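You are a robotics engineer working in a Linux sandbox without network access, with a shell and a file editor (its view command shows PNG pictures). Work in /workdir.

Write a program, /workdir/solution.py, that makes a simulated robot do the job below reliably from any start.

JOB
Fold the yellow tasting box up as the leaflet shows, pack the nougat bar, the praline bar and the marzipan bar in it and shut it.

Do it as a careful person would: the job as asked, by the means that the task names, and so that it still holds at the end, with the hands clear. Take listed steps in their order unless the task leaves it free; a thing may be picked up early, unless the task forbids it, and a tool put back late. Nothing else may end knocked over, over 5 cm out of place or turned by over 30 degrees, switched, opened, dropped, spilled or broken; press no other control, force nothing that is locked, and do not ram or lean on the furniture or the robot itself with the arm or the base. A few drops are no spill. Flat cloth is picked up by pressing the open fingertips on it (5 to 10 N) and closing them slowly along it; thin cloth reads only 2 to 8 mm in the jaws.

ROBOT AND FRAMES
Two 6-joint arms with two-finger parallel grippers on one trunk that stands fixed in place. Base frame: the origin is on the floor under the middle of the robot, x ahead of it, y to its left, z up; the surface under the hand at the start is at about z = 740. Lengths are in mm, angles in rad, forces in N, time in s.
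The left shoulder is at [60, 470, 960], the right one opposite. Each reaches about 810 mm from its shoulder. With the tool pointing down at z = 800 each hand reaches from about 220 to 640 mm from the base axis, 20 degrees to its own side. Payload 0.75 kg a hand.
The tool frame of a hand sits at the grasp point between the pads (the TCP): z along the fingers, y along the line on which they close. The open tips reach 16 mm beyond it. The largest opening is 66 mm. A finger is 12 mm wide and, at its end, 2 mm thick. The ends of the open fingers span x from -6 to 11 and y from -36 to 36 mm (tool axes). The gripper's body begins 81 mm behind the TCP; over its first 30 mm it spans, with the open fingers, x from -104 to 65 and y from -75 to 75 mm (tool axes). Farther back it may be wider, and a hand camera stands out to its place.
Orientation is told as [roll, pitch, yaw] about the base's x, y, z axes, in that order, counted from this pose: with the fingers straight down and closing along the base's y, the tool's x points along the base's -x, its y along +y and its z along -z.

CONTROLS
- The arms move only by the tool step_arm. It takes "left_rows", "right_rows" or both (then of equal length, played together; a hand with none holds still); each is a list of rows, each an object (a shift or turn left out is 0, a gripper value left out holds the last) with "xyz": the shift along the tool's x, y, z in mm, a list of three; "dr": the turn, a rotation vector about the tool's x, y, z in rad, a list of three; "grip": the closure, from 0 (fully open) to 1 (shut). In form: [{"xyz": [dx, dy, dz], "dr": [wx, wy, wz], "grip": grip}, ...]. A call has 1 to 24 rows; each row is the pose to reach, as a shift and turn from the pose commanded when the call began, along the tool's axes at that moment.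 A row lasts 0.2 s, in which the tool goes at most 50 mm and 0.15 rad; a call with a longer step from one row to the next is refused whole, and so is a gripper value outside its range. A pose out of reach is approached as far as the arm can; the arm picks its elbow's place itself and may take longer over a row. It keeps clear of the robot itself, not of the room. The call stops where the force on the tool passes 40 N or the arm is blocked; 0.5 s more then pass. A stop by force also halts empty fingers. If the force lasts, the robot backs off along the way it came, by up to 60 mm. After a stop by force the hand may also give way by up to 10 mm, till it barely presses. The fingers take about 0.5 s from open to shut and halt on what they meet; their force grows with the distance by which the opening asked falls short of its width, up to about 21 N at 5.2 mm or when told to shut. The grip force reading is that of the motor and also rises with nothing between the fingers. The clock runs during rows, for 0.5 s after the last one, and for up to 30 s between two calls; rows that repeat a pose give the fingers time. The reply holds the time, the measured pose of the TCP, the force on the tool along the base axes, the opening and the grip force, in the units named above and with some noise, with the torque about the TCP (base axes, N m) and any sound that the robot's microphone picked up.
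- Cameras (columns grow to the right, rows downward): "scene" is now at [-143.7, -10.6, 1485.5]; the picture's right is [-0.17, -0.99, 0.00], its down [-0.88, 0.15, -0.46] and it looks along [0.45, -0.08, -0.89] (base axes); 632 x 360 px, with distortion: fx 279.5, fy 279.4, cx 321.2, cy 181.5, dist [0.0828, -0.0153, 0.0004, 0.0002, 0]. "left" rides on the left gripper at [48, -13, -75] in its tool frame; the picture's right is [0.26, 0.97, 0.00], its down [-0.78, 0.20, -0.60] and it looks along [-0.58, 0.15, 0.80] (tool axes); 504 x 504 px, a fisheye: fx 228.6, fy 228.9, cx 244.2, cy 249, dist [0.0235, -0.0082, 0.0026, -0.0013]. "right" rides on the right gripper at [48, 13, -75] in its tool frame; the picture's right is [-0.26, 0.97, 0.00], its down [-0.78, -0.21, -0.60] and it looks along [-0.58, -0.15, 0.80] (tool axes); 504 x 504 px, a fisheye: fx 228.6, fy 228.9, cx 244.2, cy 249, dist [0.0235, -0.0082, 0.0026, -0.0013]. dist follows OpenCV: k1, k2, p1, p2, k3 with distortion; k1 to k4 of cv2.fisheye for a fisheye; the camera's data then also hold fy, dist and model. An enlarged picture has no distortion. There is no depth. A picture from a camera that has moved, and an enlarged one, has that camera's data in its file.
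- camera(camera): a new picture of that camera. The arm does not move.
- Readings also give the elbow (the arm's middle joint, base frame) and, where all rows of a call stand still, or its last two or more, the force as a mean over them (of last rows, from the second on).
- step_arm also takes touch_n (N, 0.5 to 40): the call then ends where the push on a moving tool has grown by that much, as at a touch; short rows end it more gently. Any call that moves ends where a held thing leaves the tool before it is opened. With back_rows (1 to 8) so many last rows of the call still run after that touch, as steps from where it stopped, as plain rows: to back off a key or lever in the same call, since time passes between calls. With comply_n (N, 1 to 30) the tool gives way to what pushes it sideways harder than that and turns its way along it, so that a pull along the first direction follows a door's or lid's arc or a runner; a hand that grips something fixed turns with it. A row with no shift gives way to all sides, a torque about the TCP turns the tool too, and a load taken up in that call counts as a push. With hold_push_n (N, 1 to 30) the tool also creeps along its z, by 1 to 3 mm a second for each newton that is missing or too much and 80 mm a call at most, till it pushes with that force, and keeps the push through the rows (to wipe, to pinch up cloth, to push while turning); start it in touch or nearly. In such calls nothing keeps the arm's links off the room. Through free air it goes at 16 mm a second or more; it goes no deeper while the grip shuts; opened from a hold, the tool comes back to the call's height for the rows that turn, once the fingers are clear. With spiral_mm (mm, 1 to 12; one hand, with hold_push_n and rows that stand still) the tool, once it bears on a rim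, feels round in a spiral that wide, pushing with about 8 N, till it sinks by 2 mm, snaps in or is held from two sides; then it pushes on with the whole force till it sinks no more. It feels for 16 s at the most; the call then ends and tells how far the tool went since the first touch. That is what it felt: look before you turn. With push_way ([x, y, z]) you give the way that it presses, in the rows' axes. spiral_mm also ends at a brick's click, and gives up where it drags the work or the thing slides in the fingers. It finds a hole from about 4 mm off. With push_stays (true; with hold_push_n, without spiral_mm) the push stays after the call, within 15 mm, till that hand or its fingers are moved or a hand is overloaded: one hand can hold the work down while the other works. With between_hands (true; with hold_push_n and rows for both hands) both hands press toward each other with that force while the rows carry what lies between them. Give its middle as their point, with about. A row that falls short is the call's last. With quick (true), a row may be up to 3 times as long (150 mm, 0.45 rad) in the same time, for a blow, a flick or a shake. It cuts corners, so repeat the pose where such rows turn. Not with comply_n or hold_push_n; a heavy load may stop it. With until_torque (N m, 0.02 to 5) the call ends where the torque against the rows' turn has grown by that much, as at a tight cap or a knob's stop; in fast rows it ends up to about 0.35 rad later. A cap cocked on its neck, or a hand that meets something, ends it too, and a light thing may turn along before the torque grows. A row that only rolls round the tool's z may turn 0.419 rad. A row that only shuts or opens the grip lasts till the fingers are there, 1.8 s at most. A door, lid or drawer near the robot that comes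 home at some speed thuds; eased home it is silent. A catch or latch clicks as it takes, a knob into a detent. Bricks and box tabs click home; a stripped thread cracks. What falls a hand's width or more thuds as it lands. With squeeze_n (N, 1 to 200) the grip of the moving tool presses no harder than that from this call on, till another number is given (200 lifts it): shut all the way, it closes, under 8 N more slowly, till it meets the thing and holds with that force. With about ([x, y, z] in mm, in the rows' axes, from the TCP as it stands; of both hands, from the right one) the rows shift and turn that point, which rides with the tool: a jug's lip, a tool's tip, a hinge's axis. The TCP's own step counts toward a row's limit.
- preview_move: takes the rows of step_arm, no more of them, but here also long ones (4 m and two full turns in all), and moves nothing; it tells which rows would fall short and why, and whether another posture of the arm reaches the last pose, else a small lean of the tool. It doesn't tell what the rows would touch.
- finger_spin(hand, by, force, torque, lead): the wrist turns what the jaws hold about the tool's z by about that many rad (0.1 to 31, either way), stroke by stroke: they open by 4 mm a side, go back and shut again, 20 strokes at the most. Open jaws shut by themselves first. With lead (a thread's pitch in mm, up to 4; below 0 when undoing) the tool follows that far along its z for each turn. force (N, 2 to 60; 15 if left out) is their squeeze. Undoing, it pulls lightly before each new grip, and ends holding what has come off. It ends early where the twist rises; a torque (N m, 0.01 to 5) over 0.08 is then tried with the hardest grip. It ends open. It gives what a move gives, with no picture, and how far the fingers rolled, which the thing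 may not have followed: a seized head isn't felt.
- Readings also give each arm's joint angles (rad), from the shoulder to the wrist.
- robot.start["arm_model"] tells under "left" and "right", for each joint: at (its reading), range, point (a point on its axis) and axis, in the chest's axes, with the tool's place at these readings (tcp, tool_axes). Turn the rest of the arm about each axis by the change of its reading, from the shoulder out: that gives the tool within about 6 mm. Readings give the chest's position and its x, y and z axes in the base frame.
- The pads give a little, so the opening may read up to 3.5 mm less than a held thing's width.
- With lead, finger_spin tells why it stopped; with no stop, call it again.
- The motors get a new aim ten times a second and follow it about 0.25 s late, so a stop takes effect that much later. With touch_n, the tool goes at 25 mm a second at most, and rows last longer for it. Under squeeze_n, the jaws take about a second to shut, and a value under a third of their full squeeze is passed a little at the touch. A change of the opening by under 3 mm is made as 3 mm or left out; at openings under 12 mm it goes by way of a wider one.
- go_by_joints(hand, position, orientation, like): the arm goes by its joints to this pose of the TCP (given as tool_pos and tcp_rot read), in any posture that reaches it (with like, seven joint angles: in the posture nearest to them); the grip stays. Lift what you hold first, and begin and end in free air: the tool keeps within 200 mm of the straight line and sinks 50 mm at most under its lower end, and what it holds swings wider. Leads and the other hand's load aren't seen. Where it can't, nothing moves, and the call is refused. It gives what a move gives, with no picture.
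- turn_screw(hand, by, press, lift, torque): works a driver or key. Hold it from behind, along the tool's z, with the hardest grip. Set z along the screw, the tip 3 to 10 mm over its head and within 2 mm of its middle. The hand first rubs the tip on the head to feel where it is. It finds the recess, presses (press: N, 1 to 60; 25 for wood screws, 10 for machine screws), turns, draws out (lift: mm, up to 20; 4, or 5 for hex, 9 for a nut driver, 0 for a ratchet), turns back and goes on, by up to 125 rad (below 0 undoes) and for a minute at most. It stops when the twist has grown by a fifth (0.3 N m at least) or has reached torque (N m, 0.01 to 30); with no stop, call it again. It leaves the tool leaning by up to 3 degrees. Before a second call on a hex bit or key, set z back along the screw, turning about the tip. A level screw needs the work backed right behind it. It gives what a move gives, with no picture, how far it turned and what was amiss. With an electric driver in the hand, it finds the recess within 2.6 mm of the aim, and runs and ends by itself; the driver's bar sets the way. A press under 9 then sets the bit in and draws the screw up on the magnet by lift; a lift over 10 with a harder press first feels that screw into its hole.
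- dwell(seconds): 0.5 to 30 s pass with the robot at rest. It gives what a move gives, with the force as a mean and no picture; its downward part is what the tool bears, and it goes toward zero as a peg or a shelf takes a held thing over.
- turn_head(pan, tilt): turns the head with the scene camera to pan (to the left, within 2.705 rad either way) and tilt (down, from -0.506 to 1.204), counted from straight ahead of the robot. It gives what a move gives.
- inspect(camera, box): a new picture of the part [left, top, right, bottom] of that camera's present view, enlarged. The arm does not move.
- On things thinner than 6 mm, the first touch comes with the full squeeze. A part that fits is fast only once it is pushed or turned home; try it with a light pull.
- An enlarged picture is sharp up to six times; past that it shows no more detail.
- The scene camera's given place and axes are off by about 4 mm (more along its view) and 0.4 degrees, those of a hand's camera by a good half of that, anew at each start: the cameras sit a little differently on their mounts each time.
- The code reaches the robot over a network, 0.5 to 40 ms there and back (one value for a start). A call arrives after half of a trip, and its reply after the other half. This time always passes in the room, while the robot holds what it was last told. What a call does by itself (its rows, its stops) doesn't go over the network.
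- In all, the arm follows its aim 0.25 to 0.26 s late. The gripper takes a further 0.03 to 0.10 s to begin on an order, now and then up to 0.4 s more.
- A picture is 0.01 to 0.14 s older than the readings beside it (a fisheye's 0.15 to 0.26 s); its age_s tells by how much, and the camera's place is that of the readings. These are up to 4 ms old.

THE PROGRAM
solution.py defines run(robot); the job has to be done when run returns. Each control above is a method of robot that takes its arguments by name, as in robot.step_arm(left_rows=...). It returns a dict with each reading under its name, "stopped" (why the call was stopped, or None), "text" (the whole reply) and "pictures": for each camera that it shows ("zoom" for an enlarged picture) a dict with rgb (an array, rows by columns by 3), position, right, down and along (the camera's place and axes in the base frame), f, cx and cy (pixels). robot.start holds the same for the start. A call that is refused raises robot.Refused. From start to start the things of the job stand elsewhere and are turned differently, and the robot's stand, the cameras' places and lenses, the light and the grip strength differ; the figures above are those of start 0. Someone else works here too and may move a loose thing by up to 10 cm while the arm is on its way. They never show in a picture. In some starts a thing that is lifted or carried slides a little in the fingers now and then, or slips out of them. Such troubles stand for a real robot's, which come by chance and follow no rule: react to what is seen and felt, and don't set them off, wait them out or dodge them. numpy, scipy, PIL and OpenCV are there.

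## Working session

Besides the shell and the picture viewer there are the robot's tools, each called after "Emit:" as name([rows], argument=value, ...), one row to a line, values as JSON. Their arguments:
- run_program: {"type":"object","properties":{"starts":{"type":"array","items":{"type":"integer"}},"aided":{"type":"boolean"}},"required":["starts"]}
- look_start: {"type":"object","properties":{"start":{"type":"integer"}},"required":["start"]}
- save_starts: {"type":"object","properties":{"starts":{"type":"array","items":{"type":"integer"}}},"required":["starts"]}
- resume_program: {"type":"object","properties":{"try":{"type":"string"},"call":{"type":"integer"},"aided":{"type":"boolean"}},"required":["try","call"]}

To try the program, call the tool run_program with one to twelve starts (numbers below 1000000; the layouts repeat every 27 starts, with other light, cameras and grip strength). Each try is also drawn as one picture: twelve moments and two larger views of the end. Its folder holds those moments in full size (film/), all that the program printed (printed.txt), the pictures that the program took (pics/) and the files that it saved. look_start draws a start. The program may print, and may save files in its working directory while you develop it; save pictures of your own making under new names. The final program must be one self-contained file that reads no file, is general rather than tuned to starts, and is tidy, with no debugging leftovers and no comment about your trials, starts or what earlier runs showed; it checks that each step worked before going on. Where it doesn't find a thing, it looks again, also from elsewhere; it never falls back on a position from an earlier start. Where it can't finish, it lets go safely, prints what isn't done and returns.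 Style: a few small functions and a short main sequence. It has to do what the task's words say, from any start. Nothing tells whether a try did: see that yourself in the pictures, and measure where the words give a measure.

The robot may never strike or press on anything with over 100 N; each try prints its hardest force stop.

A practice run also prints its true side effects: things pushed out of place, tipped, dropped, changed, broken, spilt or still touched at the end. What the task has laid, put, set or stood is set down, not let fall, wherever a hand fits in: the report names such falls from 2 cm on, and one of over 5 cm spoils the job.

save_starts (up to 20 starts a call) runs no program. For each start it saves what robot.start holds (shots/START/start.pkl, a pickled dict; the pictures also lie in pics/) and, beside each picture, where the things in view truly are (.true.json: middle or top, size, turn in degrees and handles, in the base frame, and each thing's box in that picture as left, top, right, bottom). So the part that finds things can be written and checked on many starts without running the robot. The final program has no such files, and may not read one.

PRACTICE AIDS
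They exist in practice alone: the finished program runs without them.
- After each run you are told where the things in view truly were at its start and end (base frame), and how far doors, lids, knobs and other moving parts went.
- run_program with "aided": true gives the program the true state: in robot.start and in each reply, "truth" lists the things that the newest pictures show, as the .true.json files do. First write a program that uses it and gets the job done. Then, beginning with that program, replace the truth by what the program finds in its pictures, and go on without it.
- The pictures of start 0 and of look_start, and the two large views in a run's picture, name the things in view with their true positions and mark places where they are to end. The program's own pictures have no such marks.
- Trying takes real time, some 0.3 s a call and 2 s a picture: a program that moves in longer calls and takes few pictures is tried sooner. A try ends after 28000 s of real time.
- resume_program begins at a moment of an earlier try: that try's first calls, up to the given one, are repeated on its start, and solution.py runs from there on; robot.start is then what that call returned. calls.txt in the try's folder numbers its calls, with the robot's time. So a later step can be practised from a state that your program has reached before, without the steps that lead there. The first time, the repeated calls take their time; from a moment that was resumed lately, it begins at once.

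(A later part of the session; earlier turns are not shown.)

```bash
cd /workdir && ls && wc -l src/*.py dev.py x.py e.py lib.py && cat mk.sh last.sh
```

```text
__pycache__
an.py
an2.py
cal.pkl
dev.py
e.py
last.sh
lib.py
lib0.py
m.png
m2.png
mk.sh
mont.py
pics
rect.py
rect_raw.png
runs
shots
show.py
solution.py
src
src_old1
start0
stiff.py
t.py
tmpvis.py
top.py
vis0.py
x.py
   74 src/a_head.py
  193 src/b_arm.py
   90 src/c_see.py
  157 src/d_box.py
   63 dev.py
  104 x.py
   14 e.py
   22 lib.py
  717 total
#!/bin/sh
cd /workdir; cat src/*.py dev.py $EXTRA e.py > solution.py; python3 -m py_compile solution.py
#!/bin/sh
cd /workdir; r=$(ls -d runs/* | tail -1); cat $r/log.txt; ls $r/pics $r | grep -E 'zoom.png|^v.*jpg' | tr '\n' ' '
```

```bash
cd /workdir && cat src/a_head.py src/b_arm.py
```

```text
"""Fold the tasting box, pack the three bars and shut it, with two soft-jointed arms."""
from types import SimpleNamespace

import cv2
import numpy as np
from scipy.spatial.transform import Rotation

# Lengths are in mm. Poses are 4 x 4 matrices. A hand's frame has the tool's axes and its
# origin between the fingertips.
X, Y, Z = np.eye(3)
TABLE = 740.0
TIP = np.array([3.3, 0.0, 15.2])  # from the TCP


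class Trouble(Exception):
    """A step did not work and cannot be put right."""


# ---------------------------------------------------------------- geometry

def unit(v):
    return np.asarray(v, float) / np.linalg.norm(v)


def shift(*v):
    m = np.eye(4)
    m[:3, 3] = np.ravel(v)
    return m


def turn(vector, about=(0, 0, 0)):
    """The turn by a rotation vector about a point."""
    m = np.eye(4)
    m[:3, :3] = cv2.Rodrigues(np.asarray(vector, float))[0]
    m[:3, 3] = about - m[:3, :3] @ about
    return m


def spin(axis, degrees, about=(0, 0, 0)):
    return turn(unit(axis) * np.radians(degrees), about)


def inv(m):
    return np.linalg.inv(m)


def rotvec(m):
    return Rotation.from_matrix(m[:3, :3]).as_rotvec()


def apply(m, points):
    return np.asarray(points, float) @ m[:3, :3].T + m[:3, 3]


def between(a, b, t):
    m = turn(rotvec(b @ inv(a)) * t) @ a
    m[:3, 3] = a[:3, 3] + t * (b[:3, 3] - a[:3, 3])
    return m


def hand_pose(point, along, across, part=(0, 0, 0)):
    """The hand pose with its fingers along `along`, its y near `across` and `part` at `point`."""
    z = unit(along)
    x = unit(np.cross(across, z))
    m = shift(point)
    m[:3, :3] = np.column_stack([x, np.cross(z, x), z])
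    return m @ shift(-np.asarray(part, float))


def lean(tilt, heading):
    """Straight down, leant by `tilt` degrees toward `heading` degrees."""
    t, h = np.radians([tilt, heading])
    return np.array([np.sin(t) * np.cos(h), np.sin(t) * np.sin(h), -np.cos(t)])



# ---------------------------------------------------------------- arms

LOW = np.array([-3.0, -1.75, 0.30, -2.95, 0.12, -2.95])
HIGH = np.array([3.0, 1.17, 3.05, 2.95, 2.10, 2.95])
BODY = np.array([(20, 75, -90), (20, -75, -90), (-20, 75, -90), (-20, -75, -90), (62, 0, -90), (-107, 25, -97),
                 (-107, -25, -97)])  # the outermost corners of a gripper's body
STIFFNESS = np.array([43, 265, 227, 10, 37, 10]) * 1e3  # N mm a radian
# How far the command leads each joint against its friction, going forward and going back.
LEAD_FORWARD = np.array([3, 10, 11, 4, 4, 5]) * 1e-3
LEAD_BACK = np.array([-3, -32, -9, -4, -6, -5]) * 1e-3


def links(side, q):
    """The frames of the six joints and of the hand; side is 1 on the right, -1 on the left."""
    steps = (shift(60, -470 * side, 960) @ turn(Z * side * q[0]), turn(Y * q[1]),
             shift(60, 0, 300) @ turn(Y * q[2]), shift(0, 0, 300) @ turn(Z * side * q[3]),
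             turn(Y * q[4]), turn(Z * side * q[5]), shift(200 * Z + TIP))
    frames = [steps[0]]
    for step in steps[1:]:
        frames.append(frames[-1] @ step)
    return frames


def joint_axes(side, q):
    """The direction of each joint's axis and a point on it."""
    frames = links(side, q)[:6]
    return (np.array([m[:3, :3] @ a for m, a in zip(frames, (Z * side, Y, Y, Z * side, Y, Z * side))]),
            np.array([m[:3, 3] for m in frames]))


def jacobian(side, q, point):
    axes, pivots = joint_axes(side, q)
    return np.cross(axes, point - pivots).T


def solve(side, pose):
    """The joint angles for a hand pose, with the elbow up and the wrist bent forward."""
    w = apply(pose, -200 * Z - TIP) - [60, -470 * side, 960]
    upper, crook = np.hypot(60, 300), np.arctan2(60, 300)
    d = min(np.linalg.norm(w), upper + 299.9)
    waist = np.arctan2(w[1], w[0])
    shoulder = (np.arctan2(np.hypot(w[0], w[1]), w[2]) - crook
                - np.arccos((upper ** 2 + d ** 2 - 300 ** 2) / (2 * upper * d)))
    elbow = np.pi + crook - np.arccos((upper ** 2 + 300 ** 2 - d ** 2) / (600 * upper))
    m = inv(turn(Z * waist) @ turn(Y * (shoulder + elbow))) @ pose
    return np.array([side * waist, shoulder, elbow, side * np.arctan2(m[1, 2], m[0, 2]),
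                     np.arccos(np.clip(m[2, 2], -1, 1)), side * np.arctan2(m[2, 1], -m[2, 0])])


def leeway(q):
    """How far the joints are from the nearest of their limits."""
    return min((q - LOW).min(), (HIGH - q).min())


def headroom(pose):
    """How far the gripper's body is above the table."""
    return apply(pose, BODY)[:, 2].min() - TABLE


def short_steps(tracks):
    """The hands' commands row by row after the first, with rows put in where a step is too long."""
    rows, result = list(zip(*tracks)), []
    for old, new in zip(rows, rows[1:]):
        pairs = [(a, b, gap) for (a, _), (b, gap) in zip(old, new)]
        count = 1 + int(max(max(np.linalg.norm(b[:3, 3] - a[:3, 3]) / 46, np.linalg.norm(rotvec(b @ inv(a))) / 0.145)
                            for a, b, _ in pairs))
        result += [[(between(a, b, (i + 1) / count), gap) for a, b, gap in pairs] for i in range(count)]
    return result


class Arm:
    """One arm. Goals are true hand poses; `error` is the joints' true angle less their reading.

    A path is a list of (joint goal, strain, opening); the strain is the extra command that makes
    the soft joints push with a force.
    """

    def __init__(self, rig, name):
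        self.rig, self.name, self.side = rig, name, 1 if name == "right" else -1
        self.error, self.opening = np.zeros(6), self.gap()
        self.take_readings()

    def take_readings(self):
        """At the start and after a stop the robot's command is the pose that it reads."""
        self.command, self.goal = self.read_pose(), self.read_joints()
        self.lead, self.strain = np.zeros(6), np.zeros(6)

    def read_pose(self):
        reply = self.rig.reply
        m = shift(reply[self.name + "_tool_pos"])
        m[:3, :3] = Rotation.from_euler("xyz", reply[self.name + "_tcp_rot"]).as_matrix() * [-1, 1, -1]
        return m @ shift(TIP)

    def read_joints(self):
        return solve(self.side, self.read_pose())

    def pose(self):
        """Where the hand is."""
        return links(self.side, self.read_joints() + self.error)[-1]

    def aim(self):
        """Where the hand was last sent."""
        return links(self.side, self.goal + self.error)[-1]

    def gap(self):
        return self.rig.reply[self.name + "_finger_gap"]

    def line(self, poses, speed=80, forces=(0, 0, 0), part=(0, 0, 0), gaps=None):
        """The path along straight lines through the poses, `part` pushing with a force at each."""
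        path, a, start, opening = [], self.aim(), self.strain, self.opening
        gaps = np.broadcast_to(opening if gaps is None else gaps, len(poses))
        for b, force, gap in zip(poses, np.broadcast_to(forces, (len(poses), 3)), gaps):
            end = force @ jacobian(self.side, solve(self.side, b), apply(b, part)) / STIFFNESS
            length = np.linalg.norm(b[:3, 3] - a[:3, 3]) + 250 * np.abs(end - start).max()
            count = int(max(length / (0.2 * speed), np.linalg.norm(rotvec(b @ inv(a))) / min(0.13, speed / 600))) + 1
            for t in np.arange(1, count + 1) / count:
                path.append((solve(self.side, between(a, b, t)) - self.error, start + t * (end - start),
                             opening + t * (gap - opening)))
            a, start, opening = b, end, gap
        return path

    def swing(self, pose, gap=None):
        """The path on which the fingertips go straight to the pose and the wrist's joints turn evenly."""
        first, last = self.goal + self.error, solve(self.side, pose)
        a, b = self.aim()[:3, 3], pose[:3, 3]
        count = int(max(np.linalg.norm(b - a) / 40, np.abs(last - first)[3:].max() / 0.13)) + 1
        joints = np.linspace(first, last, count + 1)
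        for q, point in zip(joints[:-1], np.linspace(a, b, count + 1)):
            for _ in range(4):
                tip = links(self.side, q)[-1][:3, 3]
                j = jacobian(self.side, q, tip)[:, :3]
                q[:3] += np.linalg.solve(j.T @ j + 400 * np.eye(3), j.T @ (point - tip))
        return [(q - self.error, np.zeros(6), self.opening if gap is None else gap) for q in joints[1:]]

    def commands(self, path):
        """The poses and openings to command for a path, each joint led by its friction."""
        if (min(leeway(row[0]) for row in path) < min(0, leeway(self.goal) - 0.01)
                or min(headroom(links(self.side, row[0] + self.error)[-1]) for row in path) < 5):
            raise Trouble(f"the {self.name} hand cannot reach there")
        track = [(self.command, self.opening)]
        for q, strain, self.opening in path:
            step = q + strain - self.goal - self.strain
            share = np.clip(np.abs(step) / 0.002, 0, 1)
            self.lead += share * (np.where(step > 0, LEAD_FORWARD, LEAD_BACK) - self.lead)
            self.goal, self.strain = q, strain
            track.append((links(self.side, q + strain + self.lead)[-1], self.opening))
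        return track

    def move(self, *poses, speed=80, forces=(0, 0, 0), part=(0, 0, 0), gaps=None, **options):
        return self.rig.play({self: self.line(poses, speed, forces, part, gaps)}, **options)

    def nudge(self, *v, **options):
        return self.move(shift(*v) @ self.aim(), **options)

    def travel(self, pose, gap=None, **options):
        return self.rig.play({self: self.swing(pose, gap)}, **options)

    def jaws(self, gap, **options):
        return self.rig.play({self: [(self.goal, self.strain, gap)] * 3}, **options)


class Rig:
    """The robot with its latest readings."""

    def __init__(self, robot):
        self.robot, self.reply = robot, robot.start
        self.left, self.right = Arm(self, "left"), Arm(self, "right")

    def call(self, control, **arguments):
        reply = getattr(self.robot, control)(**arguments)
        if "left_tool_pos" in reply:
            self.reply = reply
        return reply

    def play(self, paths, rest=0, **options):
        """Runs paths, one for each arm given, side by side, and rests for so many rows."""
        count = max(len(path) for path in paths.values()) + rest
        steps = short_steps([arm.commands(path + path[-1:] * (count - len(path))) for arm, path in paths.items()])
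        for first in range(0, len(steps), 24):
            rows = {}
            for arm, chunk in zip(paths, zip(*steps[first:first + 24])):
                moves = [(shift(TIP) @ inv(arm.command) @ m @ shift(-TIP), gap) for m, gap in chunk]
                rows[arm.name + "_rows"] = [dict(xyz=m[:3, 3].tolist(), dr=rotvec(m).tolist(),
                                                 grip=float(np.clip(1 - gap / 66, 0, 1))) for m, gap in moves]
                arm.command = chunk[-1][0]
            reply = self.call("step_arm", **rows, **options)
            if reply["stopped"] or "out of reach" in reply["text"]:
                for arm in paths:
                    arm.take_readings()
                raise Trouble(f"a move fell short: {reply['stopped'] or 'out of reach'}")
        return reply
```

```bash
cd /workdir && cat src/c_see.py src/d_box.py
```

```text
# ---------------------------------------------------------------- pictures

def camera_pose(picture):
    m = shift(picture["position"])
    m[:3, :3] = np.column_stack([picture["right"], picture["down"], picture["along"]])
    u, _, v = np.linalg.svd(m[:3, :3])
    m[:3, :3] = u @ v
    return m


def project(picture, points):
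    """The pixels of points given in the camera's frame."""
    r = np.hypot(points[..., 0], points[..., 1]) + 1e-9
    k = picture.get("dist", [0, 0, 0, 0])
    if picture.get("model") == "fisheye":
        t = np.arctan2(r, points[..., 2])
        t = t * (1 + k[0] * t ** 2 + k[1] * t ** 4 + k[2] * t ** 6 + k[3] * t ** 8)
    else:
        t = r / np.maximum(points[..., 2], 1e-3)
        t = t * (1 + k[0] * t ** 2 + k[1] * t ** 4)
    return np.stack([picture["cx"] + picture["f"] * t / r * points[..., 0],
                     picture["cy"] + picture.get("fy", picture["f"]) * t / r * points[..., 1]], -1)


def sample(image, pixels):
    pixels = pixels.astype(np.float32)
    return cv2.remap(image, pixels[..., 0], pixels[..., 1], cv2.INTER_LINEAR)


def peaks(strength, offsets, width):
    """For each row, the offset and height of the best peak, near ones being preferred."""
    k = np.argmax(strength * np.exp(-(offsets / width) ** 2 / 2), 1).clip(1, len(offsets) - 2)
    a, b, c = (strength[np.arange(len(k)), k + i] for i in (-1, 0, 1))
    return offsets[k] + (offsets[1] - offsets[0]) / 2 * np.clip((a - c) / (a - 2 * b + c - 1e-6), -1, 1), b


def robust_step(jacobian, misses, weights, scale, prior, drift):
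    """Least squares that discount outliers; `prior` holds the step to -`drift`."""
    step = np.zeros(jacobian.shape[1])
    for widen in (3, 2, 1, 1, 1):
        w = weights / (1 + ((misses - jacobian @ step) / (widen * scale)) ** 2) ** 2
        information = jacobian.T @ (jacobian * w[:, None])
        step = np.linalg.solve(information + prior, jacobian.T @ (w * misses) - prior @ drift)
    return step, w, information


FINGER = [4.7, 0.02, 1.635, 0.422, 0.084]


def finger_outline(gap):
    """Points along the fingertips' outline as the hand's camera sees it, their directions and insides."""
    w, inner, outer, flare, toe = FINGER
    edges = (((w, inner, 0), (-w, inner, 0), 0.15), ((w, outer, 0), (w + 9.7, outer + 30 * flare, -30), 0.08),
             ((-w, inner, 0), (-w - 9.7, inner + 30 * toe, -30), 0.08))
    points, tangents, insides = [], [], []
    for side in (1, -1):
        for a, b, margin in edges:
            a, b, c = ((np.array(p) + [0, gap / 2, 0]) * [1, side, 1] for p in (a, b, (0, 3, -10)))
            for t in np.linspace(margin, 1 - margin, 12):
                points.append(a + t * (b - a))
                tangents.append(unit(b - a))
                insides.append(c)
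    return np.array(points), np.array(tangents), np.array(insides)


def outward(picture, points, tangents, insides):
    """The pixels of edge points and the unit normals that point away from their insides."""
    pixels = project(picture, points)
    d = project(picture, points + 0.1 * tangents) - pixels
    normals = d[:, ::-1] * [1, -1] / (np.linalg.norm(d, axis=1, keepdims=True) + 1e-9)
    return pixels, normals * np.sign(((pixels - project(picture, insides)) * normals).sum(1, keepdims=True))


def find_mount(picture, mount, gap):
    """The camera's place on its hand, corrected by where it sees the open fingertips."""
    light = cv2.GaussianBlur(np.log(picture["rgb"].mean(2, dtype=np.float32) + 20), (0, 0), 0.7)
    points, tangents, insides = finger_outline(gap)
    for reach in (25, 20, 12, 6, 3, 2, 2):
        view = inv(mount)
        pixels, normals = outward(picture, apply(view, points), tangents @ view[:3, :3].T, apply(view, insides))
        offsets = np.arange(-reach - 0.5, reach + 0.6, 0.5)
        profile = sample(light, pixels[:, None] + offsets[:, None] * normals[:, None])
        misses, height = peaks(profile[:, 2:] - profile[:, :-2], offsets[1:-1], reach)
        jacobian = np.stack([((project(picture, apply(view, points - 0.1 * e)) - pixels) * normals).sum(1) * 10
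                             for e in np.eye(3)], 1)
        step, w, _ = robust_step(jacobian, misses, 1.0 * (height > 0.08), max(reach / 4, 0.6), np.eye(3) * 0.01, np.zeros(3))
        mount = shift(step) @ mount
    return mount, w.mean()



# ---------------------------------------------------------------- the box

# The box's frame lies on the table under the middle of the base, x to its right side and y to
# its lid. Each panel has its parent and its outline in the flat blank, counter-clockwise; the
# outline's last two corners are the ends of its crease.
CARD = 3.0
PANELS = {
    "base": (None, [(-81.5, -61.5), (81.5, -61.5), (81.5, 61.5), (-81.5, 61.5)]),
    "front wall": ("base", [(-82.5, -98.5), (82.5, -98.5), (82.5, -61.5), (-82.5, -61.5)]),
    "wall top": ("front wall", [(-78.5, -104.8), (78.5, -104.8), (78.5, -98.5), (-78.5, -98.5)]),
    "inner wall": ("wall top", [(-75.5, -139.5), (-62.5, -139.5), (-61, -142.5), (-28.5, -142.5), (-27, -139.5),
                                (27, -139.5), (28.5, -142.5), (61, -142.5), (62.5, -139.5), (75.5, -139.5),
                                (78.5, -104.8), (-78.5, -104.8)]),
    "back wall": ("base", [(82.5, 99.7), (-82.5, 99.7), (-82.5, 61.5), (82.5, 61.5)]),
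    "lid": ("back wall", [(77.5, 211.6), (-77.5, 211.6), (-77.5, 99.7), (77.5, 99.7)]),
    "lid flap": ("lid", [(60.5, 242), (-60.5, 242), (-72.5, 211.6), (72.5, 211.6)]),
    "right side": ("base", [(118.3, -58.3), (118.3, 59.3), (81.5, 59.3), (81.5, -58.3)]),
    "right front ear": ("right side", [(84, -104.8), (106, -104.8), (116, -85), (116, -58.3), (84, -58.3)]),
    "right back ear": ("right side", [(116, 84), (106.5, 103.5), (84, 103.5), (84, 59.3), (116, 59.3)]),
    "right lid wing": ("lid", [(84, 108.3), (89.5, 111.5), (97.5, 121), (105.8, 137.5), (105.8, 195), (76, 206.5), (76, 105.5)]),
}
PANELS.update({name.replace("right", "left"): (parent.replace("right", "left"),
                                               [(-x, y) for x, y in outline[-3::-1] + outline[:-3:-1]])
               for name, (parent, outline) in PANELS.items() if "right" in name})
NAMES = list(PANELS)
SLOTS = [[(x, -56.5), (x, -52), (x + 36.5, -52), (x + 36.5, -56.5)] for x in (-63, 26.5)]


def crease(name):
    """The middle of a panel's crease in the flat blank, and the axis about which it folds up."""
    a, b = (np.array([x, y, CARD / 2]) for x, y in PANELS[name][1][-2:])
    return (a + b) / 2, unit(b - a)


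def lineage(name):
    return [name] + lineage(PANELS[name][0]) if name else []


def edge_marks():
    """Points along all outlines: their places, directions, panels, and the crease each lies on, if any."""
    marks = []
    for name, outline in [(name, outline) for name, (_, outline) in PANELS.items()] + [("base", s) for s in SLOTS]:
        corners = np.column_stack([outline, np.full(len(outline), CARD / 2)])
        joined = [n for n in NAMES[1:] if name in (n, PANELS[n][0])]
        for a, b in zip(corners, np.roll(corners, -1, 0)):
            count = int(np.linalg.norm(b - a) / 4)
            for t in (np.arange(count) + 0.5) / max(count, 1):
                p = a + t * (b - a)
                on = [n for n in joined if np.linalg.norm(np.cross(p - crease(n)[0], crease(n)[1])) < 2
                      and abs(unit(b - a) @ crease(n)[1]) > 0.99
                      and np.linalg.norm(p - crease(n)[0]) < np.linalg.norm(crease(n)[0][:2] - PANELS[n][1][-1]) + 2]
                marks.append((p, unit(b - a), NAMES.index(name), NAMES.index(on[0]) if on else 0))
    return [np.array(column) for column in zip(*marks)]


MARKS = edge_marks()
MOVES = np.array([[n in lineage(name) for n in NAMES[1:]] for name in NAMES])


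class Box:
    """The box's pose and the angle of each crease in degrees, as far as they are known."""

    def __init__(self, pose):
        self.pose, self.angles = pose, dict.fromkeys(NAMES, 0.0)

    def frames(self):
        """For each panel, what takes its points from the flat blank to the robot's frame."""
        frames = {"base": self.pose}
        for name in NAMES[1:]:
            point, axis = crease(name)
            frames[name] = frames[PANELS[name][0]] @ spin(axis, self.angles[name], point)
        return frames

    def visible_edges(self, eye):
        """The outline points of the faces turned to the eye: places, directions, insides, panels."""
        flat, directions, panels, creases = MARKS
        frames = np.array(list(self.frames().values()))
        turns = frames[panels, :3, :3]
        points = np.einsum("nij,nj->ni", turns, flat) + frames[panels, :3, 3]
        facing = ((eye - points) * turns[:, :, 2]).sum(1) / np.linalg.norm(eye - points, axis=1)
        points = points + np.sign(facing)[:, None] * turns[:, :, 2] * CARD / 2
        folded = np.array(list(self.angles.values()))[creases] > 50
        seen = (np.abs(facing) > 0.12) & ((creases == 0) | (folded & (facing < 0)))
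        for i, (frame, (_, outline)) in enumerate(zip(frames, PANELS.values())):
            p, e = apply(inv(frame), points) - Z * CARD / 2, apply(inv(frame), eye) - Z * CARD / 2
            t = p[:, 2] / (p[:, 2] - e[2] + 1e-9)
            hit = p[:, :2] + t[:, None] * (e[:2] - p[:, :2])
            hull = cv2.convexHull(np.float32(outline))[:, 0]
            sides = np.roll(hull, -1, 0) - hull
            inside = ((hit[:, None, 1] - hull[:, 1]) * sides[:, 0] - (hit[:, None, 0] - hull[:, 0]) * sides[:, 1]
                      > -np.linalg.norm(sides, axis=1)).all(1)
            seen &= ~(inside & (t > 0) & (t < 1) & (panels != i))
        tangents = np.einsum("nij,nj->ni", turns, directions)
        return points[seen], tangents[seen], (points + np.cross(turns[:, :, 2], tangents))[seen], panels[seen]


class View:
    """A picture made ready for finding the edges of yellow card."""

    def __init__(self, picture, pose):
        rgb = cv2.GaussianBlur(picture["rgb"].astype(np.float32), (0, 0), 0.7)
        self.picture, self.pose = picture, pose
        self.yellow = np.clip(np.log((np.minimum(rgb[..., 0], rgb[..., 1]) + 12) / (rgb[..., 2] + 12)), 0, 1.1)
        self.light = rgb.max(2)

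    def match(self, box, reach):
        """For each outline point in view, how far outside of it the card ends in the picture."""
        points, tangents, insides, panels = box.visible_edges(self.pose[:3, 3])
        view = inv(self.pose)
        local = apply(view, points)
        pixels, normals = outward(self.picture, local, tangents @ view[:3, :3].T, apply(view, insides))
        height, width = self.light.shape
        shown = (np.abs(pixels - [width / 2, height / 2]) < [width / 2 - 4, height / 2 - 4]).all(1) & (local[:, 2] > 15)
        if not shown.any():
            raise Trouble("the box is not in view")
        points, local, pixels, normals, panels = (a[shown] for a in (points, local, pixels, normals, panels))
        offsets = np.arange(-reach - 4, reach + 4.1, 0.5)
        line = pixels[:, None] + offsets[:, None] * normals[:, None]
        yellow, light = sample(self.yellow, line), sample(self.light, line)
        hidden = (light[:, 16:] < 0.45 * light[:, :-16]) & (light[:, 16:] < 75) & (yellow[:, 16:] < 0.25)
        drop = (yellow[:, 7:-9] - yellow[:, 9:-7]) * (yellow[:, 4:-12] > 0.55) * ~hidden
        misses, strength = peaks(drop, offsets[8:-8], reach)
        slopes = np.stack([((project(self.picture, local + 0.1 * e) - pixels) * normals).sum(1) * 10
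                           for e in view[:3, :3].T], 1)
        return SimpleNamespace(points=points, panels=panels, pixels=pixels, slopes=slopes, misses=misses,
                               found=strength > 0.08, covered=(yellow.max(1) < 0.3) & (light.max(1) < 75))


def fit_box(view, box, arm=None, slip=4.0, bend=3.0, reaches=(20, 12, 8, 5, 3, 3)):
    """Refines the box's pose and angles, and the errors of the arm that bears the camera.

    `slip` tells in mm how far the box may have slid, `bend` in degrees how far a crease may be off.
    """
    spread = np.r_[slip, slip, np.radians(slip / 3), np.radians(np.broadcast_to(bend, len(NAMES) - 1)), [0.015] * 6]
    prior, total = np.diag(4 / spread ** 2), np.zeros(len(spread))
    for reach in reaches:
        m, frames = view.match(box, reach), box.frames()
        axes = [Z] + [frames[n][:3, :3] @ crease(n)[1] for n in NAMES[1:]]
        pivots = [box.pose[:3, 3]] + [apply(frames[n], crease(n)[0]) for n in NAMES[1:]]
        joints, points = joint_axes(arm.side, arm.read_joints() + arm.error) if arm else np.zeros((2, 6, 3))
        turns = (np.cross(np.r_[axes, -joints], m.points[:, None] - np.r_[pivots, points]) * m.slopes[:, None]).sum(2)
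        turns[:, 1:-6] *= MOVES[m.panels]
        step, _, information = robust_step(np.c_[m.slopes[:, :2], turns], m.misses, 1.0 * m.found,
                                           max(reach / 3, 0.8), prior * max(1, reach / 4) ** 2, total)
        total += step
        box.pose = shift(*step[:2], 0) @ turn(Z * step[2], box.pose[:3, 3]) @ box.pose
        for name, change in zip(NAMES[1:], np.degrees(step[3:-6])):
            box.angles[name] += change
        if arm:
            arm.error = arm.error + step[-6:]
            view.pose = arm.pose() @ arm.mount
    m = view.match(box, 3)
    m.good = m.found & (np.abs(m.misses) < 1.5)
    m.doubt = np.sqrt(np.diag(np.linalg.inv(information + prior)))
    return m
```

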